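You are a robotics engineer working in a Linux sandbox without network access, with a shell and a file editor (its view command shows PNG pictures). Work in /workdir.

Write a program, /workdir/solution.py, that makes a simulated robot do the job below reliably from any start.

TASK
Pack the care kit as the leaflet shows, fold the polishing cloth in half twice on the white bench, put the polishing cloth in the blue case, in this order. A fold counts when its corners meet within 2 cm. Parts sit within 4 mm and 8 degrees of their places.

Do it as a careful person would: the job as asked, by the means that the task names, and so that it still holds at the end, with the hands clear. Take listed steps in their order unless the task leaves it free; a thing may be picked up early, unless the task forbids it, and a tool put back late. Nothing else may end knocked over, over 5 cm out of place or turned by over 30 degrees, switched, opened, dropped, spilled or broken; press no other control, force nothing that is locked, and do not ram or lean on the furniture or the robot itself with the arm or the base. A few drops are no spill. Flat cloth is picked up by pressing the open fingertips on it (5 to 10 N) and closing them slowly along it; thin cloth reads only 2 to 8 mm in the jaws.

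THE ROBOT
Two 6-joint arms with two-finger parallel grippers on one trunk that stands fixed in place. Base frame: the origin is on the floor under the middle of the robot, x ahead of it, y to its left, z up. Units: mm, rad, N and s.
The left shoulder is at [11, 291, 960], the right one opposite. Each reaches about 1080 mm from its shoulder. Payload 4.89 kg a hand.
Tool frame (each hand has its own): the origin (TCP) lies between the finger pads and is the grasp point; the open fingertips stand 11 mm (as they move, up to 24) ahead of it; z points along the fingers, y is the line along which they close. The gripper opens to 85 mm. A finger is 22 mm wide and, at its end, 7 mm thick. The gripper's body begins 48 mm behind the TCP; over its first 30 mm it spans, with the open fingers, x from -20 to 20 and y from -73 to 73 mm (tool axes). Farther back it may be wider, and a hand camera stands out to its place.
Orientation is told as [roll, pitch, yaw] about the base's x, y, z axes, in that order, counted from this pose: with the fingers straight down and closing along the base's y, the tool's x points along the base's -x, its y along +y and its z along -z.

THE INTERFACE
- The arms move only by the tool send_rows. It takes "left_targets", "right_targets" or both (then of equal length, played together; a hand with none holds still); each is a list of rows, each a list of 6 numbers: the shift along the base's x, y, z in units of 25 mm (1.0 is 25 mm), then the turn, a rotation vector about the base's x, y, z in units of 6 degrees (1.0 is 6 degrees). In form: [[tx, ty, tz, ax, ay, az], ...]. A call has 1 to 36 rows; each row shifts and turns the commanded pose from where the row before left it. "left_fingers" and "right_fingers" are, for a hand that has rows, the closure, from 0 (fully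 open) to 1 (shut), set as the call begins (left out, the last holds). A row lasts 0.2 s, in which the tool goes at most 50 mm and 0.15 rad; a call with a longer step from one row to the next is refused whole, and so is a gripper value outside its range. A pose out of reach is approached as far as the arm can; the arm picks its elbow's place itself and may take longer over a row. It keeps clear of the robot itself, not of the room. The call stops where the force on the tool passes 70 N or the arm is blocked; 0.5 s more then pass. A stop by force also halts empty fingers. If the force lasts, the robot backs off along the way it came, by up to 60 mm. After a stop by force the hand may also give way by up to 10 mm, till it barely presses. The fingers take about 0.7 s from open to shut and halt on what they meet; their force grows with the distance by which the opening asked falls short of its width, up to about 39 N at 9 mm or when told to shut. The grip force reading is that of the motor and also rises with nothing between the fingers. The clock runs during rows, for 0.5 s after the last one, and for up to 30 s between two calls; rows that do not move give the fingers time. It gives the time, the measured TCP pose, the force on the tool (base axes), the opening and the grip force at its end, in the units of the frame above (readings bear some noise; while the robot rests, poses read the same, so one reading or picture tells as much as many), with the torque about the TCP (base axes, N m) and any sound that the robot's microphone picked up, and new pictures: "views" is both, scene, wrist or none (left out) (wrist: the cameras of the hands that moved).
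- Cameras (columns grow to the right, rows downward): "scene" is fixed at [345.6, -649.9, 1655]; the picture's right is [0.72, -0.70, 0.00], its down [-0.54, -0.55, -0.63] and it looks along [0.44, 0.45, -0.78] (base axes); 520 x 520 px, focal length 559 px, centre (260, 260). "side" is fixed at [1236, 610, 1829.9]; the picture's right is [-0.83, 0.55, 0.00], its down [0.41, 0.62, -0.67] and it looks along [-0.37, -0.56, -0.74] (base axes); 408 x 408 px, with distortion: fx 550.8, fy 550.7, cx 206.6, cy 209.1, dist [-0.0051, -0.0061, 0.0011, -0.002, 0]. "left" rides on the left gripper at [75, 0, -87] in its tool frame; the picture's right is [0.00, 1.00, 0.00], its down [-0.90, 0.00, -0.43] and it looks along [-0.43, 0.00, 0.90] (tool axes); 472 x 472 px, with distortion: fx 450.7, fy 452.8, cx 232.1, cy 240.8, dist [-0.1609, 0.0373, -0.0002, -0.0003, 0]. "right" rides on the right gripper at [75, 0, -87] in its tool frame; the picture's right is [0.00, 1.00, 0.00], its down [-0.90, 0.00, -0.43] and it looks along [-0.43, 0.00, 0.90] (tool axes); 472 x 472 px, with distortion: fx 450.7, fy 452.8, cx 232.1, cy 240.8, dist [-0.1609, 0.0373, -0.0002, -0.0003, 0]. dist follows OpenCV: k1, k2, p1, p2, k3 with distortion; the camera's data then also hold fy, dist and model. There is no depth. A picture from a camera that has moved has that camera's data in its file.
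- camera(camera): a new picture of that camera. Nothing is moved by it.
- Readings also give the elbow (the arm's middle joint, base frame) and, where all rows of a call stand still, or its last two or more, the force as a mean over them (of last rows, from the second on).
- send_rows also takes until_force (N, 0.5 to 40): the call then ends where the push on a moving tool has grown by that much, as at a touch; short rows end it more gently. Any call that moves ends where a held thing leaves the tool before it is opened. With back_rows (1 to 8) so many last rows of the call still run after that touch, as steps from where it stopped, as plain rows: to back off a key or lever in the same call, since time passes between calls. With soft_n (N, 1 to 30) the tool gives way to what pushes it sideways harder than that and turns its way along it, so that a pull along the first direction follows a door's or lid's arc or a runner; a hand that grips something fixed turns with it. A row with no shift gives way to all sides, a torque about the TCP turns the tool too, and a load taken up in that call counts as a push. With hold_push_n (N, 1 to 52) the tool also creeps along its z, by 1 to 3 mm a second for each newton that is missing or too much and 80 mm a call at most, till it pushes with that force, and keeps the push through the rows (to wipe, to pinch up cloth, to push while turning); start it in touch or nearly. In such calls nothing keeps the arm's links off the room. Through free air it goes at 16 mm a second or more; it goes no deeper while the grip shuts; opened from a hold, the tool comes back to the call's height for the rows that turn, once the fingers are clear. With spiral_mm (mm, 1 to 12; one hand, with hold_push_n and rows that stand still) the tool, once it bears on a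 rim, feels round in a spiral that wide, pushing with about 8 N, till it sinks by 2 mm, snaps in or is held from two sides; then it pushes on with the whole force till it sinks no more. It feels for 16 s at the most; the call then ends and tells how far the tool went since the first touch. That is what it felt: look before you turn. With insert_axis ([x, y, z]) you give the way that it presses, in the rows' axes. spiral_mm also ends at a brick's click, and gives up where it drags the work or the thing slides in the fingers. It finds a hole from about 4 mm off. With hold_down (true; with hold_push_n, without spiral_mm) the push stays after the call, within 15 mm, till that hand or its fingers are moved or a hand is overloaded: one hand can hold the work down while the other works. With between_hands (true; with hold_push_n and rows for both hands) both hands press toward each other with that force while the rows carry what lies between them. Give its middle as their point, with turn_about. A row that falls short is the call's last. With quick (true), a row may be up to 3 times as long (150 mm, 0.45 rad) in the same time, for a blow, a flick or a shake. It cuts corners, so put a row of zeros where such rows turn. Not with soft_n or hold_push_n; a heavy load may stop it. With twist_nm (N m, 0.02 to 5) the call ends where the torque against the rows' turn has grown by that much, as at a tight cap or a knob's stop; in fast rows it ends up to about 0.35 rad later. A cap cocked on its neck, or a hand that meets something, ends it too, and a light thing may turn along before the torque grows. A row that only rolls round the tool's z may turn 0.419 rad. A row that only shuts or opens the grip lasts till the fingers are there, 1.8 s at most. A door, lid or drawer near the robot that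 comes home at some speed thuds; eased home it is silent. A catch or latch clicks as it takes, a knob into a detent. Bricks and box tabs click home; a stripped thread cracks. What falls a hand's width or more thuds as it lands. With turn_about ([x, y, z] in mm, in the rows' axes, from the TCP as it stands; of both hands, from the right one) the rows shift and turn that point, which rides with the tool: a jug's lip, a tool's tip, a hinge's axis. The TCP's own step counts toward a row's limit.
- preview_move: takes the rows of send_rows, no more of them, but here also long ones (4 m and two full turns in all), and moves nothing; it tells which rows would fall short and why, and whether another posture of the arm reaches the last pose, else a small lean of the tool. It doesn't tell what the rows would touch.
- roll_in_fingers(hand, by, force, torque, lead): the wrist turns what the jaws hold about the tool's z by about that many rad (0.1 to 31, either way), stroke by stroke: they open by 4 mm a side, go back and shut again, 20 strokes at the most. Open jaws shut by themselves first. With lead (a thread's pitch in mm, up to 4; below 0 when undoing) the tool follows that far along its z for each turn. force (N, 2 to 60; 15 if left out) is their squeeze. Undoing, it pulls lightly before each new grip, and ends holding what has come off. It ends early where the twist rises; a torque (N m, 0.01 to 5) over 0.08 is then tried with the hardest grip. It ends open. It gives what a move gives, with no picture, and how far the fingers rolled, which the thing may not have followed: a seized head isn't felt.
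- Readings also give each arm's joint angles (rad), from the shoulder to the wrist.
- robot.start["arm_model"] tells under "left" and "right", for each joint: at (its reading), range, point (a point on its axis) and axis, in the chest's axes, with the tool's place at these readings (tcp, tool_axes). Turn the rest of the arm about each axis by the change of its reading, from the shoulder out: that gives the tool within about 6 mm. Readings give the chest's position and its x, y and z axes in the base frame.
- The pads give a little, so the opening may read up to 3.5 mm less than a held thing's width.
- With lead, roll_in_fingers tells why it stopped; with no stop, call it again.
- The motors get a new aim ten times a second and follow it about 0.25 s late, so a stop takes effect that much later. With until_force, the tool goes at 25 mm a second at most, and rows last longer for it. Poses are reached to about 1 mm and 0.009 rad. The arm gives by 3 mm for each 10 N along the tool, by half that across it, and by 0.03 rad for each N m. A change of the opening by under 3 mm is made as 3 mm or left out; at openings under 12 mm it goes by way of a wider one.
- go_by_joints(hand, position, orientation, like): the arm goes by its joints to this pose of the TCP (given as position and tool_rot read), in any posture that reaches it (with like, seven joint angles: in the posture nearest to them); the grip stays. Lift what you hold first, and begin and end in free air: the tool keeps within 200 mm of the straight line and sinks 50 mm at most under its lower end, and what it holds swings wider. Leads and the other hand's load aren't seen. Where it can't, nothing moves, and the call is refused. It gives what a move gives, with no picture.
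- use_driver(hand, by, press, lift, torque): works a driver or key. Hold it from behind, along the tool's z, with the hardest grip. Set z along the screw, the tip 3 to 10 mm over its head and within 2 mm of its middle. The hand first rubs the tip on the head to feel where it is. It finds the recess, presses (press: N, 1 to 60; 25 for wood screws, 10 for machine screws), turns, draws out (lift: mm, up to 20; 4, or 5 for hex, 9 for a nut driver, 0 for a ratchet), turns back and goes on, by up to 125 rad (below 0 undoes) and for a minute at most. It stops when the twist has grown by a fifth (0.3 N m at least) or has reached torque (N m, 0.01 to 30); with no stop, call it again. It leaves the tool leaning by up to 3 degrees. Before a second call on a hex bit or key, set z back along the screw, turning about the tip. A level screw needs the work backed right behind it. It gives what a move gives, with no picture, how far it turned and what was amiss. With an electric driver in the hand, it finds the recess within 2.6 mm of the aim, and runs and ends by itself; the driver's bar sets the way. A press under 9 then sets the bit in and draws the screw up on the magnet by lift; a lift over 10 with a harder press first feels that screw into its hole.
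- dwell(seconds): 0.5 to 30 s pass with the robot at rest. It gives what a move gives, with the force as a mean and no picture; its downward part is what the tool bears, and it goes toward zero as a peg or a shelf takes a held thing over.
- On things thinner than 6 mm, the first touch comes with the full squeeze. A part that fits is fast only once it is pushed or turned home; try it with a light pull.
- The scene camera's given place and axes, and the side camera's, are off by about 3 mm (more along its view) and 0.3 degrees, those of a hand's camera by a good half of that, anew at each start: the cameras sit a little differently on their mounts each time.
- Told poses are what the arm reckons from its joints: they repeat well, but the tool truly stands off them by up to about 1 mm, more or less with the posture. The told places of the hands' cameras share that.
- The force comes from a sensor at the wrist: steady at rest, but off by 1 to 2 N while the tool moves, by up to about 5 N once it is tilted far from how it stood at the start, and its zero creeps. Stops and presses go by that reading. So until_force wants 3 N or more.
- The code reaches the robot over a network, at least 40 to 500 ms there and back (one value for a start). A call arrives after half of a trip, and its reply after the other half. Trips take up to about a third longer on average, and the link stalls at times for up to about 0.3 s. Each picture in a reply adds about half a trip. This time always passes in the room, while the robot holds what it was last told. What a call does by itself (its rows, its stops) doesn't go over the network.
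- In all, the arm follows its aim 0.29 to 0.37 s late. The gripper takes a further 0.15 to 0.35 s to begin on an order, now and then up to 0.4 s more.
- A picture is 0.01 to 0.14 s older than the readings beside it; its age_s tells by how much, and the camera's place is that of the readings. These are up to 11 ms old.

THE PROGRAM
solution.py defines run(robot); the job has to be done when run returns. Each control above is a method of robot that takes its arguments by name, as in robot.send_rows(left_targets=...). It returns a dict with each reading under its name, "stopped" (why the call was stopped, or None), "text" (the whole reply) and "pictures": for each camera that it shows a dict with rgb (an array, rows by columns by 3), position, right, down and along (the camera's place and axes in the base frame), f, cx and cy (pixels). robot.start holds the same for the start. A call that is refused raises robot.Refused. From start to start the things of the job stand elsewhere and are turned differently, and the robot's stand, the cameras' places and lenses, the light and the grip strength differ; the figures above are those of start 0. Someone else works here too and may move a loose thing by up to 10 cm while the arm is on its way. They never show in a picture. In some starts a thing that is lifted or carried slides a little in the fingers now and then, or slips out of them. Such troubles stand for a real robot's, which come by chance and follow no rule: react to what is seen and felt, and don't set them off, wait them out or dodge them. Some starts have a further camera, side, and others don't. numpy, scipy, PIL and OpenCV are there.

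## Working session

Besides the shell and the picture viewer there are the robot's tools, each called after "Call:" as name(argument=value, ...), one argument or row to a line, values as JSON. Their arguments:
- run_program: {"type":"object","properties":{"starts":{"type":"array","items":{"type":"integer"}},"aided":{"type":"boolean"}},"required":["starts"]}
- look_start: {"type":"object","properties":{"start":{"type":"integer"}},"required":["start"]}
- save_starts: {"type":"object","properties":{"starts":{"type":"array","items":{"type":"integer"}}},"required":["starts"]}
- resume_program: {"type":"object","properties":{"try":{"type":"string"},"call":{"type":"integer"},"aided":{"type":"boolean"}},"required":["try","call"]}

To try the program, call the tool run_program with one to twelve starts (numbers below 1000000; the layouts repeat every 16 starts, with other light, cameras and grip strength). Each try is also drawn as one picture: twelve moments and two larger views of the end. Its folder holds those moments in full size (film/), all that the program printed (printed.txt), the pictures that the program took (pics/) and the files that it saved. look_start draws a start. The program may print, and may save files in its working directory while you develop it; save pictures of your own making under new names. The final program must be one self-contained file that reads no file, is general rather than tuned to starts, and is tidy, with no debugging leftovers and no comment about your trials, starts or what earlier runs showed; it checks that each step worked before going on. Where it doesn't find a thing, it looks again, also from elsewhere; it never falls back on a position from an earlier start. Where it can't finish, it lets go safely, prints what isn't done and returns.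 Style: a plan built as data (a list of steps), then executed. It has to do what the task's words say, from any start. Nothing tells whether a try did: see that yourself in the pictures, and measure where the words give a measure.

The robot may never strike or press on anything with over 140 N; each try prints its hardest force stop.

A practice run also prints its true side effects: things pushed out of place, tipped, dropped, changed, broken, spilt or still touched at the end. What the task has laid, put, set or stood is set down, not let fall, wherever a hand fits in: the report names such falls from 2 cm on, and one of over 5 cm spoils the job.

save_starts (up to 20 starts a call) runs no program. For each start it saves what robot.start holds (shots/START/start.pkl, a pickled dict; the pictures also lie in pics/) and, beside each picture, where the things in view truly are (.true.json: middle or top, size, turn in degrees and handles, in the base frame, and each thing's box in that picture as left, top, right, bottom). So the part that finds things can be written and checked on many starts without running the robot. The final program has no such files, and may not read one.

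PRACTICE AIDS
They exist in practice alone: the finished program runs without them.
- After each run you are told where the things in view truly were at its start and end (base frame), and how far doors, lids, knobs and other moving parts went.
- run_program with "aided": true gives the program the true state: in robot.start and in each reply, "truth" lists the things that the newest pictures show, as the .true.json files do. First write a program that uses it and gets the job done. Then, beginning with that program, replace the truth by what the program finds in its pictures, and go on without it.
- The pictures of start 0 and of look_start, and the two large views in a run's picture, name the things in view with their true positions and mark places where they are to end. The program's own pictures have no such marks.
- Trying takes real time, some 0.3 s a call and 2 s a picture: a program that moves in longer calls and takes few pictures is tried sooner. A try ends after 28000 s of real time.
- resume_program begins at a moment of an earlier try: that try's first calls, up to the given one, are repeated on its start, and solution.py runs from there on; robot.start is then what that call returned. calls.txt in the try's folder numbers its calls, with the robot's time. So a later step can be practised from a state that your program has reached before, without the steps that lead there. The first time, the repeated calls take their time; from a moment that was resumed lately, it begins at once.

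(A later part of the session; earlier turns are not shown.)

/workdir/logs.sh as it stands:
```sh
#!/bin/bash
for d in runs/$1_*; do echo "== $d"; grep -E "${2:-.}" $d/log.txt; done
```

Call:
run_program(
  starts=[111,112,113,114,115,117],
  aided=true,
)

```text
start 111: the program ran to its end; ended at 476 s after 280 calls; force stops 0; side effects: none; picture: runs/039_start111/film.png
truly, at the start (base frame, mm): care case middle [654.0, -444.0, 752.0], turned 87.0 degrees; glass cleaner bottle middle [677.0, -207.0, 778.0], turned -46.0 degrees; brass gland middle [416.0, -237.0, 759.0], turned -67.0 degrees; grease tub middle [556.0, -254.0, 758.0], turned -23.0 degrees; stopping plug middle [490.0, -138.0, 754.0], turned -103.0 degrees; drying capsule middle [468.0, -261.0, 761.0], turned -65.0 degrees; touch-up paint pot middle [451.0, -45.0, 758.0], turned 17.0 degrees; polishing cloth middle [652.0, 76.0, 741.0], its own corners [[460.0, 237.0, 741.0], [494.0, -105.0, 741.0], [835.0, -78.0, 741.0], [801.0, 264.0, 741.0]], 100% lying open; white bench top [757.0, -50.0, 740.0], turned -90.0 degrees; blue case top [685.0, -445.0, 744.0], turned 87.0 degrees
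truly, at the end (base frame, mm): care case middle [654.0, -444.0, 752.0], turned 87.0 degrees; glass cleaner bottle middle [536.0, -545.0, 782.0], turned 172.0 degrees; brass gland middle [539.0, -502.0, 763.0], turned -153.0 degrees; grease tub middle [542.0, -460.0, 762.0], turned 87.0 degrees; stopping plug middle [544.0, -417.0, 758.0], turned 147.0 degrees; drying capsule middle [546.0, -374.0, 765.0], turned -38.0 degrees; touch-up paint pot middle [548.0, -331.0, 762.0], turned 86.0 degrees; polishing cloth middle [652.0, 76.0, 741.0], its own corners [[460.0, 237.0, 741.0], [494.0, -105.0, 741.0], [835.0, -78.0, 741.0], [801.0, 264.0, 741.0]], 100% lying open; white bench top [757.0, -50.0, 740.0], turned -90.0 degrees; blue case top [685.0, -445.0, 744.0], turned 87.0 degrees
The kit is packed, and the folded cloth is in the case.

start 112: the program ran to its end; ended at 547 s after 300 calls; force stops 0; side effects: none; picture: runs/039_start112/film.png
truly, at the start (base frame, mm): care case middle [815.0, -401.0, 752.0], turned -85.0 degrees; glass cleaner bottle middle [970.0, -164.0, 778.0], turned -120.0 degrees; brass gland middle [699.0, -196.0, 759.0], turned -137.0 degrees; grease tub middle [870.0, -186.0, 758.0], turned 66.0 degrees; stopping plug middle [612.0, -363.0, 754.0], turned 4.0 degrees; drying capsule middle [622.0, -228.0, 761.0], turned 98.0 degrees; touch-up paint pot middle [768.0, -155.0, 758.0], turned 46.0 degrees; polishing cloth middle [798.0, 104.0, 741.0], its own corners [[606.0, 265.0, 741.0], [640.0, -77.0, 741.0], [980.0, -50.0, 741.0], [947.0, 291.0, 741.0]], 100% lying open; white bench top [907.0, -50.0, 740.0], turned -90.0 degrees; blue case top [784.0, -404.0, 744.0], turned -85.0 degrees
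truly, at the end (base frame, mm): care case middle [815.0, -401.0, 752.0], turned -85.0 degrees; glass cleaner bottle middle [917.0, -285.0, 782.0], turned -85.0 degrees; brass gland middle [921.0, -327.0, 763.0], turned 95.0 degrees; grease tub middle [924.0, -370.0, 762.0], turned -85.0 degrees; stopping plug middle [928.0, -413.0, 758.0], turned -25.0 degrees; drying capsule middle [932.0, -456.0, 765.0], turned 88.0 degrees; touch-up paint pot middle [935.0, -499.0, 762.0], turned 84.0 degrees; polishing cloth middle [798.0, 104.0, 741.0], its own corners [[606.0, 265.0, 741.0], [640.0, -77.0, 741.0], [980.0, -50.0, 741.0], [947.0, 291.0, 741.0]], 100% lying open; white bench top [907.0, -50.0, 740.0], turned -90.0 degrees; blue case top [784.0, -404.0, 744.0], turned -85.0 degrees
The kit is packed, and the folded cloth is in the case.

start 113: the program ran to its end; ended at 588 s after 328 calls; force stops 0; side effects: none; picture: runs/039_start113/film.png
truly, at the start (base frame, mm): care case middle [697.0, -425.0, 752.0], turned -22.0 degrees; glass cleaner bottle middle [867.0, -116.0, 778.0], turned -82.0 degrees; brass gland middle [492.0, -12.0, 759.0], turned 122.0 degrees; grease tub middle [801.0, -184.0, 758.0], turned -148.0 degrees; stopping plug middle [649.0, -151.0, 754.0], turned -33.0 degrees; drying capsule middle [492.0, -87.0, 761.0], turned 12.0 degrees; touch-up paint pot middle [497.0, -166.0, 758.0], turned 34.0 degrees; polishing cloth middle [690.0, 109.0, 741.0], its own corners [[504.0, 276.0, 741.0], [526.0, -67.0, 741.0], [867.0, -51.0, 741.0], [845.0, 291.0, 741.0]], 100% lying open; white bench top [807.0, 0.0, 740.0], turned -90.0 degrees; blue case top [685.0, -453.0, 744.0], turned -22.0 degrees
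truly, at the end (base frame, mm): care case middle [701.0, -391.0, 752.0], turned -27.0 degrees; glass cleaner bottle middle [627.0, -340.0, 782.0], turned 127.0 degrees; brass gland middle [670.0, -366.0, 757.0], turned 83.0 degrees; grease tub middle [733.0, -280.0, 762.0], turned -28.0 degrees; stopping plug middle [770.0, -300.0, 758.0], turned 20.0 degrees; drying capsule middle [810.0, -322.0, 765.0], turned 45.0 degrees; touch-up paint pot middle [847.0, -340.0, 762.0], turned -4.0 degrees; polishing cloth middle [690.0, 109.0, 741.0], its own corners [[504.0, 276.0, 741.0], [526.0, -67.0, 741.0], [867.0, -51.0, 741.0], [845.0, 291.0, 741.0]], 100% lying open; white bench top [807.0, 0.0, 740.0], turned -90.0 degrees; blue case top [686.0, -419.0, 744.0], turned -27.0 degrees
solution.py:1022: RuntimeWarning: invalid value encountered in arccos
  dbg('again', found.foot, np.degrees(np.arccos(found.axes[2, 2])), found.score)  # dev
The kit is packed, and the folded cloth is in the case.

start 114: the program ran to its end; ended at 649 s after 330 calls; force stops 0; side effects: none; picture: runs/039_start114/film.png
truly, at the start (base frame, mm): care case middle [700.0, -385.0, 752.0], turned 85.0 degrees; glass cleaner bottle middle [508.0, -124.0, 778.0], turned -10.0 degrees; brass gland middle [578.0, -185.0, 759.0], turned -127.0 degrees; grease tub middle [732.0, -196.0, 758.0], turned 38.0 degrees; stopping plug middle [501.0, -244.0, 754.0], turned 58.0 degrees; drying capsule middle [671.0, -187.0, 761.0], turned 70.0 degrees; touch-up paint pot middle [767.0, -131.0, 758.0], turned -59.0 degrees; polishing cloth middle [673.0, 155.0, 741.0], its own corners [[532.0, 362.0, 741.0], [471.0, 24.0, 741.0], [806.0, -43.0, 741.0], [867.0, 295.0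, 741.0]], 100% lying open; white bench top [807.0, 0.0, 740.0], turned -90.0 degrees; blue case top [731.0, -387.0, 744.0], turned 85.0 degrees
truly, at the end (base frame, mm): care case middle [700.0, -385.0, 752.0], turned 85.0 degrees; glass cleaner bottle middle [580.0, -483.0, 782.0], turned -45.0 degrees; brass gland middle [583.0, -439.0, 763.0], turned 145.0 degrees; grease tub middle [587.0, -397.0, 762.0], turned 86.0 degrees; stopping plug middle [591.0, -354.0, 758.0], turned -155.0 degrees; drying capsule middle [594.0, -311.0, 765.0], turned 139.0 degrees; touch-up paint pot middle [598.0, -268.0, 762.0], turned 97.0 degrees; polishing cloth middle [673.0, 155.0, 741.0], its own corners [[532.0, 362.0, 741.0], [471.0, 24.0, 741.0], [806.0, -43.0, 741.0], [867.0, 295.0, 741.0]], 100% lying open; white bench top [807.0, 0.0, 740.0], turned -90.0 degrees; blue case top [731.0, -387.0, 744.0], turned 85.0 degrees
The kit is packed, and the folded cloth is in the case.

start 115: the program ran to its end; ended at 642 s after 357 calls; force stops 0; side effects: none; picture: runs/039_start115/film.png
truly, at the start (base frame, mm): care case middle [620.0, -248.0, 752.0], turned -96.0 degrees; glass cleaner bottle middle [788.0, -36.0, 778.0], turned -177.0 degrees; brass gland middle [409.0, -29.0, 759.0], turned 172.0 degrees; grease tub middle [500.0, -20.0, 758.0], turned -145.0 degrees; stopping plug middle [607.0, -20.0, 754.0], turned -3.0 degrees; drying capsule middle [714.0, 9.0, 761.0], turned 92.0 degrees; touch-up paint pot middle [683.0, -54.0, 758.0], turned -74.0 degrees; polishing cloth middle [621.0, 279.0, 741.0], its own corners [[446.0, 458.0, 741.0], [446.0, 115.0, 741.0], [787.0, 107.0, 741.0], [788.0, 451.0, 741.0]], 100%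 lying open; white bench top [757.0, 100.0, 740.0], turned -90.0 degrees; blue case top [590.0, -244.0, 744.0], turned -96.0 degrees
truly, at the end (base frame, mm): care case middle [613.0, -280.0, 752.0], turned -93.0 degrees; glass cleaner bottle middle [730.0, -179.0, 782.0], turned -124.0 degrees; brass gland middle [728.0, -223.0, 763.0], turned -153.0 degrees; grease tub middle [727.0, -265.0, 762.0], turned -92.0 degrees; stopping plug middle [724.0, -308.0, 758.0], turned -34.0 degrees; drying capsule middle [720.0, -352.0, 765.0], turned 58.0 degrees; touch-up paint pot middle [718.0, -394.0, 762.0], turned -44.0 degrees; polishing cloth middle [621.0, 279.0, 741.0], its own corners [[446.0, 458.0, 741.0], [446.0, 115.0, 741.0], [787.0, 107.0, 741.0], [788.0, 451.0, 741.0]], 100% lying open; white bench top [757.0, 100.0, 740.0], turned -90.0 degrees; blue case top [582.0, -278.0, 744.0], turned -93.0 degrees
The kit is packed, and the folded cloth is in the case.

start 117: the program ran to its end; ended at 581 s after 301 calls; force stops 0; side effects: none; picture: runs/039_start117/film.png
truly, at the start (base frame, mm): care case middle [730.0, -358.0, 752.0], turned 28.0 degrees; glass cleaner bottle middle [884.0, -10.0, 778.0], turned -70.0 degrees; brass gland middle [593.0, -16.0, 759.0], turned 21.0 degrees; grease tub middle [903.0, -93.0, 758.0], turned 141.0 degrees; stopping plug middle [598.0, -73.0, 754.0], turned -85.0 degrees; drying capsule middle [718.0, -105.0, 761.0], turned -62.0 degrees; touch-up paint pot middle [793.0, -41.0, 758.0], turned -95.0 degrees; polishing cloth middle [728.0, 262.0, 741.0], its own corners [[524.0, 407.0, 741.0], [585.0, 69.0, 741.0], [922.0, 122.0, 741.0], [862.0, 460.0, 741.0]], 100% lying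 open; white bench top [857.0, 100.0, 740.0], turned -90.0 degrees; blue case top [745.0, -385.0, 744.0], turned 28.0 degrees
truly, at the end (base frame, mm): care case middle [730.0, -358.0, 752.0], turned 28.0 degrees; glass cleaner bottle middle [583.0, -309.0, 782.0], turned -22.0 degrees; brass gland middle [620.0, -289.0, 763.0], turned 27.0 degrees; grease tub middle [660.0, -269.0, 762.0], turned 28.0 degrees; stopping plug middle [697.0, -249.0, 758.0], turned -33.0 degrees; drying capsule middle [735.0, -228.0, 765.0], turned 69.0 degrees; touch-up paint pot middle [774.0, -208.0, 762.0], turned -98.0 degrees; polishing cloth middle [728.0, 262.0, 741.0], its own corners [[524.0, 407.0, 741.0], [585.0, 69.0, 741.0], [922.0, 122.0, 741.0], [862.0, 460.0, 741.0]], 100% lying open; white bench top [857.0, 100.0, 740.0], turned -90.0 degrees; blue case top [745.0, -385.0, 744.0], turned 28.0 degrees
The kit is packed, and the folded cloth is in the case.
```

```bash
cd /workdir && ./logs.sh 039 '^   truth|LYING|PACKFAIL|places|touch \[|spiral' | cut -c1-130
```

```text
== runs/039_start111
   truth glass cleaner bottle [[659.0 -259.0 778.0] tilt 0 local [292.5 -106.1]]
   truth brass gland [[549.0 -486.0 771.0] tilt 90 local [16.8 -8.64]]
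   LYING False [-1.35 -1.13 2.00] 26.6 0.55 true tilt 90 level 760.0
brass gland [530.2 -495.8 773.0] 0.55 [[-0.30 0.59 0.00] -2.68] 26.0 44.0 standing_places
   truth drying capsule [[550.0 -389.0 771.0] tilt 90 local [-15.3 -4.35]]
   LYING False [2.74 0.64 0.58] 11.6 0.75 true tilt 90 level 760.0
drying capsule [532.3 -392.5 775.4] 0.75 [[-0.18 0.88 0.00] 0.20] 26.0 44.0 standing_places
   truth touch-up paint pot [[512.0 -232.0 758.0] tilt 0 local [96.4 42.2]]
== runs/039_start112
   truth brass gland [[719.0 -209.0 753.0] tilt 90 local [-135.8 -189.9]]
   LYING False [-1.02 0.87 1.20] -11.6 0.75 true tilt 90 level 740.0
brass gland [698.9 -204.2 754.2] 0.75 [[0.13 0.65 -0.00] 2.94] 26.0 36.0 standing_places
   truth grease tub [[874.0 -240.0 758.0] tilt 0 local [-134.0 -38.4]]
   truth stopping plug [[845.0 -371.0 755.0] tilt 82 local [-49.2 -79.0]]
   LYING False [-0.76 0.03 1.05] -138.4 0.64 true tilt 82 level 744.0
stopping plug [855.3 -361.2 754.3] 0.64 [[0.44 -0.49 0.00] 0.73] 23.0 41.0 standing_places
   truth touch-up paint pot [[862.0 -364.0 759.0] tilt 89 local [-140.6 -61.5]]
   LYING False [-0.50 -0.35 2.22] 176.6 0.68 true tilt 89 level 744.0
touch-up paint pot [880.6 -365.5 761.2] 0.68 [[-0.04 -0.66 0.00] -0.06] 29.5 47.5 standing_places
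== runs/039_start113
   truth glass cleaner bottle [[841.0 -100.0 755.0] tilt 90 local [119.7 243.5]]
   LYING False [1.05 -0.80 1.94] 96.9 0.86 true tilt 90 level 740.0
glass cleaner bottle [846.6 -138.8 756.9] 0.86 [[-0.30 -0.04 0.00] -1.45] 30.0 48.0 standing_places
PACKFAIL the blue case was lost from sight
   truth glass cleaner bottle [[641.0 -354.0 1153.0] tilt 17 local [28.8 -66.8]]
   truth brass gland [[602.0 -187.0 753.0] tilt 90 local [-112.6 73.7]]
   LYING False [1.39 -0.77 1.39] 101.6 0.75 true tilt 90 level 740.0
brass gland [607.3 -206.9 754.4] 0.75 [[-0.65 -0.13 0.00] -1.37] 26.0 44.0 standing_places
PACKFAIL the blue case was lost from sight
   truth brass gland [[644.0 -357.0 1158.0] tilt 12 local [-10.3 -68.4]]
   truth grease tub [[716.0 -425.0 762.0] tilt 88 local [49.8 -134.6]]
   LYING False [0.73 -0.32 1.73] -63.4 0.83 true tilt 88 level 744.0
grease tub [708.6 -409.0 761.5] 0.83 [[0.59 0.30 -0.00] -1.11] 36.0 54.0 standing_places
   truth stopping plug [[770.0 -300.0 758.0] tilt 0 local [-2.58 1.21]]
   truth touch-up paint pot [[498.0 -174.0 758.0] tilt 0 local [-388.1 -11.7]]
== runs/039_start114
   truth brass gland [[590.0 -402.0 764.0] tilt 56 local [37.7 -3.86]]
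   LYING False [-1.74 -0.20 0.63] -0.00 0.67 true tilt 56 level 760.0
brass gland [571.3 -402.2 755.1] 0.67 [[-0.00 -0.00 0.00] 3.14] 26.0 44.0 standing_places
   truth stopping plug [[576.0 -344.0 769.0] tilt 84 local [8.28 15.1]]
   LYING False [1.49 -1.58 0.82] -56.6 0.61 true tilt 84 level 760.0
stopping plug [569.3 -333.2 770.7] 0.61 [[0.55 0.36 -0.00] 2.15] 23.0 41.0 standing_places
   truth drying capsule [[687.0 -382.0 757.0] tilt 90 local [-63.0 -98.8]]
   LYING False [1.25 -0.10 1.05] 3.44 0.71 true tilt 90 level 744.0
drying capsule [667.4 -383.4 761.9] 0.71 [[-0.05 0.90 0.00] 0.06] 26.0 44.0 standing_places
   truth touch-up paint pot [[696.0 -280.0 759.0] tilt 89 local [-3.65 -99.0]]
   LYING False [-0.30 0.18 3.52] -83.1 0.71 true tilt 89 level 744.0
touch-up paint pot [693.4 -260.8 763.7] 0.71 [[0.66 0.08 -0.00] 1.69] 29.5 47.5 standing_places
== runs/039_start115
   truth glass cleaner bottle [[732.0 -64.0 755.0] tilt 90 local [-87.7 -22.6]]
   LYING False [0.63 -0.07 1.60] 30.0 0.94 true tilt 90 level 740.0
glass cleaner bottle [699.6 -83.2 758.9] 0.94 [[-0.15 0.26 0.00] -2.62] 30.0 48.0 standing_places
   LYING False [0.40 -0.26 2.39] 90.0 0.78 true tilt 90 level 744.0
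glass cleaner bottle [597.4 -277.5 761.4] 0.78 [[-0.30 -0.00 0.00] -1.57] 30.0 48.0 standing_places
   truth brass gland [[437.0 -36.0 753.0] tilt 90 local [-167.6 -303.0]]
   LYING False [1.21 -0.90 1.75] 141.9 0.72 true tilt 90 level 740.0
brass gland [453.5 -48.9 755.9] 0.72 [[-0.41 -0.52 0.00] -0.67] 26.0 44.0 standing_places
   truth stopping plug [[627.0 -54.0 754.0] tilt 0 local [-247.4 -112.3]]
   truth touch-up paint pot [[673.0 -194.0 759.0] tilt 89 local [-196.5 -57.7]]
   LYING False [-0.50 0.06 3.29] 176.6 0.63 true tilt 89 level 744.0
touch-up paint pot [691.6 -195.1 762.3] 0.63 [[-0.04 -0.66 0.00] -0.06] 29.5 47.5 standing_places
== runs/039_start117
   truth glass cleaner bottle [[669.0 -159.0 755.0] tilt 90 local [145.2 92.4]]
   LYING False [0.58 -0.74 3.17] 105.0 0.86 true tilt 90 level 740.0
glass cleaner bottle [679.5 -196.6 760.5] 0.86 [[-0.29 -0.08 0.00] -1.31] 30.0 40.0 standing_places
   truth brass gland [[595.0 -191.0 753.0] tilt 90 local [21.8 98.5]]
   LYING False [0.97 0.12 2.09] 113.1 0.77 true tilt 90 level 740.0
brass gland [603.6 -208.8 755.1] 0.77 [[-0.61 -0.26 0.00] -1.17] 26.0 44.0 standing_places
   truth stopping plug [[664.0 -140.0 755.0] tilt 0 local [20.6 111.6]]
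   truth drying capsule [[779.0 -212.0 766.0] tilt 53 local [45.9 -5.63]]
   LYING False [0.60 -0.19 4.01] -60.6 0.84 true tilt 53 level 760.0
drying capsule [771.2 -197.2 757.5] 0.84 [[0.00 -0.00 0.00] 2.08] 26.0 44.0 standing_places
```

```bash
cd /workdir && ls && ls src runs | head -100 && wc -l src/*.py
```

```text
D.py
L.py
__pycache__
chk.py
cmp.py
cmp2.py
dev.py
dev2.py
e1.py
e10.py
e11.py
e12.py
e13.py
e14.py
e15.py
e16.py
e17.py
e18.py
e19.py
e2.py
e20.py
e21.py
e22.py
e23.py
e24.py
e25.py
e26.py
e3.py
e4.py
e5.py
e6.py
e7.py
e8.py
e9.py
last.sh
lib0.py
logs.sh
lying.pkl
mk.sh
mkdev.sh
mkfinal.sh
old
pics
runs
sh.py
sheet.py
shots
solution.py
src
start0
t1.py
t10.py
t11.py
t12.py
t13.py
t14.py
t15.py
t16.py
t17.py
t18.py
t19.py
t2.py
t20.py
t21.py
t3.py
t4.py
t5.py
t6.py
t7.py
t8.py
t9.py
tilted.pkl
v
x_common.py
runs:
002_start0
002_start1
003_start16
003_start17
003_start18
003_start19
004_start20
004_start21
004_start22
004_start23
004_start24
004_start25
004_start26
004_start27
004_start28
004_start29
004_start30
004_start31
005_start3
006_start4
007_start4
008_start3
009_start4
010_start4
011_start4
012_start3
013_start16
013_start17
013_start19
013_start21
013_start23
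013_start26
014_start16
014_start19
015_start16
015_start19
016_start17
016_start18
016_start20
016_start21
016_start22
016_start23
016_start24
016_start25
016_start26
016_start28
017_start20
018_start16
018_start18
018_start20
018_start22
018_start23
018_start26
019_start16
019_start18
019_start20
019_start22
019_start23
019_start26
020_start16
020_start18
020_start22
020_start23
021_start16
021_start18
021_start22
021_start23
022_start16
022_start18
022_start22
022_start23
023_start16
023_start18
023_start22
023_start23
024_start16
024_start18
024_start20
024_start22
024_start23
025_start16
025_start18
025_start20
025_start22
025_start23
025_start26
025_start28
026_start16
026_start18
026_start20
027_start16
027_start18
027_start20
027_start22
027_start23
027_start26
028_start16
029_start18
030_start16
  228 src/a_base.py
  127 src/b_view.py
  357 src/c_kit.py
  503 src/d_pack.py
  366 src/e_cloth.py
   49 src/f_main.py
 1630 total
```

```bash
cd /workdir && cat src/a_base.py src/b_view.py
```

```text
import math
from dataclasses import dataclass, replace
from functools import lru_cache

import cv2
import numpy as np
from scipy import ndimage
from scipy.optimize import least_squares
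from scipy.spatial.transform import Rotation

HANDS = ("left", "right")
UP = np.array([0.0, 0.0, 1.0])
TOOL_DOWN = np.diag([-1.0, 1.0, -1.0])
CAMERA_AT = np.array([75.0, 0.0, -87.0])
CAMERA_PITCH = math.atan2(0.43, 0.90)
MAX_OPENING = 85.0


class Trouble(Exception):
    """A step that could not be done."""


# ---------------------------------------------------------------- geometry

def unit(v):
    return np.asarray(v, float) / np.linalg.norm(v)


def dist(a, b):
    return float(np.linalg.norm(np.asarray(a, float) - np.asarray(b, float)))


def heading(angle):
    return np.array([math.cos(angle), math.sin(angle)])


def bearing(v):
    return math.atan2(v[1], v[0])


def wrap(angle, period=2 * math.pi):
    return (angle + period / 2) % period - period / 2


def at(xy, z):
    return np.array([xy[0], xy[1], z], float)


def turn(vector):
    return Rotation.from_rotvec(vector).as_matrix()


def turn_between(a, b):
    return Rotation.from_matrix(b @ a.T).as_rotvec()


def tool(yaw=0.0, lean=0.0, towards=None):
    """Tool axes: fingers down, turned by yaw, their tips swung by lean towards a bearing."""
    towards = yaw if towards is None else towards
    return turn(lean * at(heading(towards - math.pi / 2), 0)) @ turn(yaw * UP) @ TOOL_DOWN


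def tilt_and_yaw(axes):
    """Splits tool axes into a turn about the vertical and the tilt that follows it."""
    sideways = np.cross(-UP, axes[:, 2])
    tilt = sideways * math.atan2(np.linalg.norm(sideways), -axes[2, 2]) / max(np.linalg.norm(sideways), 1e-12)
    return tilt, bearing(-(turn(-tilt) @ axes)[:, 0])


def aimed(target, distance, yaw, lean):
    """The tool pose at which its camera looks at a point from a distance."""
    axes = tool(yaw, lean)
    sight = axes @ [-math.sin(CAMERA_PITCH), 0, math.cos(CAMERA_PITCH)]
    return np.asarray(target, float) - sight * distance - axes @ CAMERA_AT, axes


@dataclass
class Frame:
    """Axes on the bench: an origin and the bearing of their x."""
    xy: np.ndarray
    yaw: float

    def place(self, x, y):
        return self.xy + np.multiply.outer(x, heading(self.yaw)) + np.multiply.outer(y, heading(self.yaw + math.pi / 2))

    def local(self, xy):
        offset = np.asarray(xy)[..., :2] - self.xy
        return np.stack([offset @ heading(self.yaw), offset @ heading(self.yaw + math.pi / 2)], -1)


# ---------------------------------------------------------------- arms

class Reach:
    """Closed-form joint angles of one arm in its working posture (elbow up)."""

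    def __init__(self, model, chest):
        points = np.array(model["point"], float)
        self.mirror = np.diag([1.0, -np.sign(points[0, 1]), 1.0])
        self.base = self.mirror @ (points[0] + chest)
        axis = np.array(model["axis"][1], float)
        flat = lambda v: np.linalg.norm(v - (v @ axis) * axis)
        self.upper = flat(points[3] - points[1])
        self.fore = flat(points[4] - points[3])
        self.offset = abs((points[5] - points[0]) @ axis)
        along = np.array(model["axis"][6], float)
        link = points[6] - points[5]
        self.wrist = np.linalg.norm(link - (link @ along) * along)
        self.hand = abs((np.array(model["tcp"]) - points[5]) @ along)
        self.roll_limit = model["range"][6][1]

    def joints(self, p, axes):
        """Spare reach in mm, wrist bend and wrist roll at a pose."""
        x, z = self.mirror @ axes[:, 0], self.mirror @ axes[:, 2]
        w = self.mirror @ p - self.hand * z - self.base
        radius = math.hypot(w[0], w[1])
        if radius < 2 * self.offset:
            return -1e3, 0.0, 0.0
        swing = bearing(w) - math.asin(self.offset / radius)
        side = at(heading(swing + math.pi / 2), 0)
        link = unit(np.cross(z, side))
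        span = np.linalg.norm(w - self.offset * side - self.wrist * link)
        spare = min(self.upper + self.fore - span, span - 200.0)
        roll = math.atan2(np.cross(link, -x) @ z, link @ -x)
        return spare, math.asin(np.clip(side @ z, -1, 1)), roll

    def outward(self, xy):
        """The bearing of a place as seen from the arm's base."""
        return bearing(np.asarray(xy)[:2] - (self.mirror @ self.base)[:2])

    def slack(self, p, axes):
        """Above zero where the pose is reached with room to spare (about mm)."""
        spare, bend, roll = self.joints(np.asarray(p, float), axes)
        return min(spare - 6.0, 300 * (1.15 - abs(bend)), 300 * (self.roll_limit - 0.08 - abs(roll)))


class Rig:
    """The robot, with the poses that its hands were last sent to."""

    def __init__(self, robot):
        self.robot = robot
        self.reply = robot.start
        chest = np.array(robot.start["chest position"], float)
        self.reach = {h: Reach(robot.start["arm_model"][h], chest) for h in HANDS}
        self.aim = {h: self.pose(h) for h in HANDS}
        self.shut = {h: False for h in HANDS}

    def pose(self, hand):
        rpy = self.reply[hand + "_tool_rot"]
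        return (np.array(self.reply[hand + "_position"], float),
                Rotation.from_euler("xyz", rpy).as_matrix() @ TOOL_DOWN)

    def opening(self, hand):
        return float(self.reply[hand + "_gripper_width"])

    def force(self, hand):
        return np.array(self.reply[hand + "_force"], float)

    def rows(self, hand, path):
        """The steps from the hand's aim through a list of poses, in the robot's units."""
        return [[float(v) for v in (*((p - was) / 25), *(np.degrees(turn_between(was_axes, axes)) / 6))]
                for (was, was_axes), (p, axes) in zip([self.aim[hand]] + path, path)]

    def reaches(self, stages):
        """Whether the hands could go through these stages, each a pose for every hand."""
        call = {hand + "_targets": self.rows(hand, [stage[hand] for stage in stages]) for hand in stages[0]}
        return "fall short" not in self.robot.preview_move(**call)["text"]

    def send(self, paths, openings=None, **options):
        """Plays poses, one a row, for one or both hands. Tells whether all were reached."""
        count = max(len(path) for path in paths.values())
        paths = {h: list(path) + [path[-1]] * (count - len(path)) for h, path in paths.items()}
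        for first in range(0, count, 36):
            call = dict(options)
            for hand, path in paths.items():
                call[hand + "_targets"] = self.rows(hand, path[first:first + 36])
                self.aim[hand] = path[first:first + 36][-1]
                if openings and hand in openings and first == 0:
                    call[hand + "_fingers"] = float(np.clip(1 - openings[hand] / MAX_OPENING, 0, 1))
                    self.shut[hand] = openings[hand] == 0
            self.reply = self.robot.send_rows(**call)
            astray = any(dist(self.pose(h)[0], self.aim[h][0]) > 8 for h in paths)
            if self.reply["stopped"] or astray or "hold_push_n" in options:
                for hand in paths:
                    self.aim[hand] = self.pose(hand)
                if self.reply["stopped"] or "hold_push_n" not in options:
                    return False
        return True

    def sweep(self, hand, start, end):
        """The pose as a function of the way from 0 to 1, turning the way round that the wrist allows."""
        (tilt0, yaw0), (tilt1, yaw1) = tilt_and_yaw(start[1]), tilt_and_yaw(end[1])
        short = wrap(yaw1 - yaw0)

        def way(swing):
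            return lambda t: (start[0] + t * (end[0] - start[0]),
                              turn(tilt0 + t * (tilt1 - tilt0)) @ turn((yaw0 + t * swing) * UP) @ TOOL_DOWN)

        rolls = [self.reach[hand].joints(*way(short)(t))[2] for t in np.linspace(0, 1, 7)]
        swing = short if np.abs(np.diff(rolls)).max() < math.pi else short - math.copysign(2 * math.pi, short)
        return way(swing), abs(swing) + dist(tilt0, tilt1)

    def glide(self, goals, step=45.0, openings=None, **options):
        """Moves one or both hands along straight lines, so that they arrive together."""
        goals = {h: (np.asarray(p, float), self.aim[h][1] if axes is None else axes) for h, (p, axes) in goals.items()}
        ways = {h: self.sweep(h, self.aim[h], goals[h]) for h in goals}
        count = max(math.ceil(max(dist(goals[h][0], self.aim[h][0]) / step, ways[h][1] / 0.14, 0.5)) for h in goals)
        return self.send({h: [ways[h][0](k / count) for k in range(1, count + 1)] for h in goals}, openings, **options)

    def trace(self, poses, keys, step=15.0):
        """Plays the poses that a function gives along straight lines between keys, which are its arguments."""
        keys, paths = np.array(keys, float), {}
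        for a, b in zip(keys, keys[1:]):
            start, end = poses(*a), poses(*b)
            count = max(math.ceil(max(dist(start[h][0], end[h][0]) / step,
                                      np.linalg.norm(turn_between(start[h][1], end[h][1])) / 0.1, 0.5)) for h in start)
            for k in range(1, count + 1):
                for hand, pose in poses(*(a + (b - a) * k / count)).items():
                    paths.setdefault(hand, []).append(pose)
        return self.send(paths)

    def move(self, hand, p, axes=None, step=45.0, opening=None, **options):
        return self.glide({hand: (p, axes)}, step, None if opening is None else {hand: opening}, **options)

    def shift(self, hand, by, step=45.0, **options):
        return self.move(hand, self.aim[hand][0] + by, None, step, **options)

    def stay(self, hands, rows=1, openings=None, **options):
        return self.send({h: [self.aim[h]] * rows for h in hands}, openings, **options)


# ---------------------------------------------------------------- pictures

HUES = {"red": (2, 13), "amber": (35, 14), "yellow": (55, 25), "green": (140, 30),
        "cyan": (199, 12), "blue": (221, 11)}


def ramp(value, zero, one):
    return np.clip((value - zero) / (one - zero), 0, 1)


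def grid(xs, ys, z):
    x, y = np.meshgrid(xs, ys, indexing="ij")
    return np.dstack([x, y, np.full(x.shape, float(z))])


def ring(radius, z, sides=36):
    angles = (np.arange(sides) + 0.5) * 2 * math.pi / sides
    return np.c_[radius * np.cos(angles), radius * np.sin(angles), np.full(sides, float(z))]


def bench_colour(picture):
    """The colour of the pale bench, by which a camera's cast is taken out."""
    pixels = np.asarray(picture["rgb"], np.float32)[::4, ::4].reshape(-1, 3)
    tint = np.ptp(pixels, axis=1) / (pixels.max(1) + 1)
    pale = pixels[tint <= max(0.25, tint.min())]
    return np.median(pale[pale.sum(1) >= 0.75 * np.percentile(pale.sum(1), 90)], 0)


class View:
    """One picture with its camera; mount is a small correction (shift, turn) in the camera's axes."""

    def __init__(self, picture, white=None, mount=np.zeros(6)):
        own = bench_colour(picture)
        white = own if white is None else white * np.clip(own.sum() / white.sum(), 0.7, 1.3)
        self.rgb = np.float32(picture["rgb"] / white)
        u, _, vt = np.linalg.svd(np.array([picture[k] for k in ("right", "down", "along")], float).T)
        self.told = np.array(picture["position"], float), u @ vt
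        self.focal = np.array([picture["f"], picture.get("fy", picture["f"])], float)
        self.centre = np.array([picture["cx"], picture["cy"]], float) - 0.5
        self.lens = np.array(picture.get("dist", [0.0] * 5), float)
        self.clear = np.ones(self.rgb.shape[:2], np.float32)
        self.maps = {}
        self.remount(mount)

    def remount(self, mount):
        self.position = self.told[0] + self.told[1] @ mount[:3]
        self.axes = self.told[1] @ turn(mount[3:])

    def hide(self, points, margin=3):
        """Marks the pixels that a convex body covers."""
        outline = cv2.convexHull(np.int32(np.round(self.project(points))))
        cv2.fillConvexPoly(self.clear, outline, 0.0)
        cv2.polylines(self.clear, [outline], True, 0.0, 2 * margin + 1)

    def hide_fingers(self, p, axes, opening):
        for side in (-1, 1):
            for block in finger_blocks(opening):
                self.hide(p + (block * [1, side, 1]) @ axes.T)

    def shows(self, point):
        return self.sample(self.clear, np.array([[point]]))[0, 0] > 0.99

    def colour(self, name):
        """For each pixel, how far it has a named colour (0 to 1)."""
        if not self.maps:
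            hue, saturation, value = cv2.split(cv2.cvtColor(cv2.GaussianBlur(self.rgb, (0, 0), 0.7), cv2.COLOR_RGB2HSV))
            vivid = ramp(saturation, 0.12, 0.62) * ramp(saturation * value, 0.04, 0.12)
            for key, (middle, width) in HUES.items():
                self.maps[key] = vivid * ramp(np.abs(wrap(hue - middle, 360)), width + 2, width - 2)
            self.maps["not blue"] = 1 - ramp(saturation, 0.2, 0.55) * ramp(np.abs(hue - HUES["blue"][0]), 14, 10)
            self.maps["cloth"] = ramp(saturation, 0.18, 0.42) * ramp(value, 0.1, 0.25) * ramp(np.abs(hue - 26), 22, 18)
            self.maps["black"] = ramp(value, 0.6, 0.22) * ramp(saturation * value, 0.16, 0.08)
            self.maps["pale"] = ramp(self.rgb.min(-1), 0.25, 0.7) * ramp(saturation, 0.5, 0.15)
        return self.maps[name]

    def project(self, points):
        """Pixels of base-frame points; far outside the picture for those that can't be seen."""
        local = (np.asarray(points, float) - self.position) @ self.axes
        depth = np.maximum(local[..., 2], 1e-3)
        x, y = np.clip(local[..., 0] / depth, -1.2, 1.2), np.clip(local[..., 1] / depth, -1.2, 1.2)
        k1, k2, p1, p2, k3 = self.lens
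        r2 = x * x + y * y
        radial = 1 + r2 * (k1 + r2 * (k2 + r2 * k3))
        bent = np.stack([x * radial + 2 * p1 * x * y + p2 * (r2 + 2 * x * x),
                         y * radial + p1 * (r2 + 2 * y * y) + 2 * p2 * x * y], -1)
        return np.where(local[..., 2:] > 1, bent * self.focal + self.centre, -1e3)

    def rays(self, pixels):
        """Directions through pixels, in the camera's axes."""
        matrix = np.array([[self.focal[0], 0, self.centre[0]], [0, self.focal[1], self.centre[1]], [0, 0, 1]])
        flat = cv2.undistortPointsIter(np.asarray(pixels, float).reshape(-1, 1, 2), matrix, self.lens, None, None,
                                       (cv2.TERM_CRITERIA_COUNT, 20, 0)).reshape(-1, 2)
        return np.c_[flat, np.ones(len(flat))]

    def meet(self, rays, z):
        """Where rays in the camera's axes meet the level z."""
        rays = rays @ self.axes.T
        return self.position[:2] + rays[:, :2] * ((z - self.position[2]) / rays[:, 2])[:, None]

    def locate(self, pixel, z):
        return self.meet(self.rays([pixel]), z)[0]

    def sample(self, image, points):
        """Values of an image of this view at a 2-D array of base-frame points; 0 outside it."""
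        pixels = self.project(points).astype(np.float32)
        return cv2.remap(np.asarray(image, np.float32), pixels[..., 0], pixels[..., 1], cv2.INTER_LINEAR)

    def scale(self, point):
        """Pixels to the millimetre at a point."""
        return self.focal[0] / max((np.asarray(point) - self.position) @ self.axes[:, 2], 1.0)


def tip_ahead(opening):
    """How far the fingertips stand ahead of the TCP."""
    return float(np.interp(opening, [0, 20, 35, 52, 70, 85], [24.0, 24.0, 23.0, 20.5, 16.0, 11.0]))


def finger_blocks(opening):
    """Corners of the pad and of the links of the finger on the tool's +y side."""
    inner, tip = opening / 2, tip_ahead(opening)
    pad = [(x, y, z) for x in (-11, 11) for y, z in
           ((inner, tip), (inner + 7, tip), (inner + 9, tip - 38), (inner, tip - 38))]
    links = [(x, y, z) for x in (-14, 14) for y, z in
             ((inner + 3, tip - 36), (inner + 24, tip - 44), (inner + 30, -52), (inner / 3, -52))]
    return np.array(pad, float), np.array(links, float)
```

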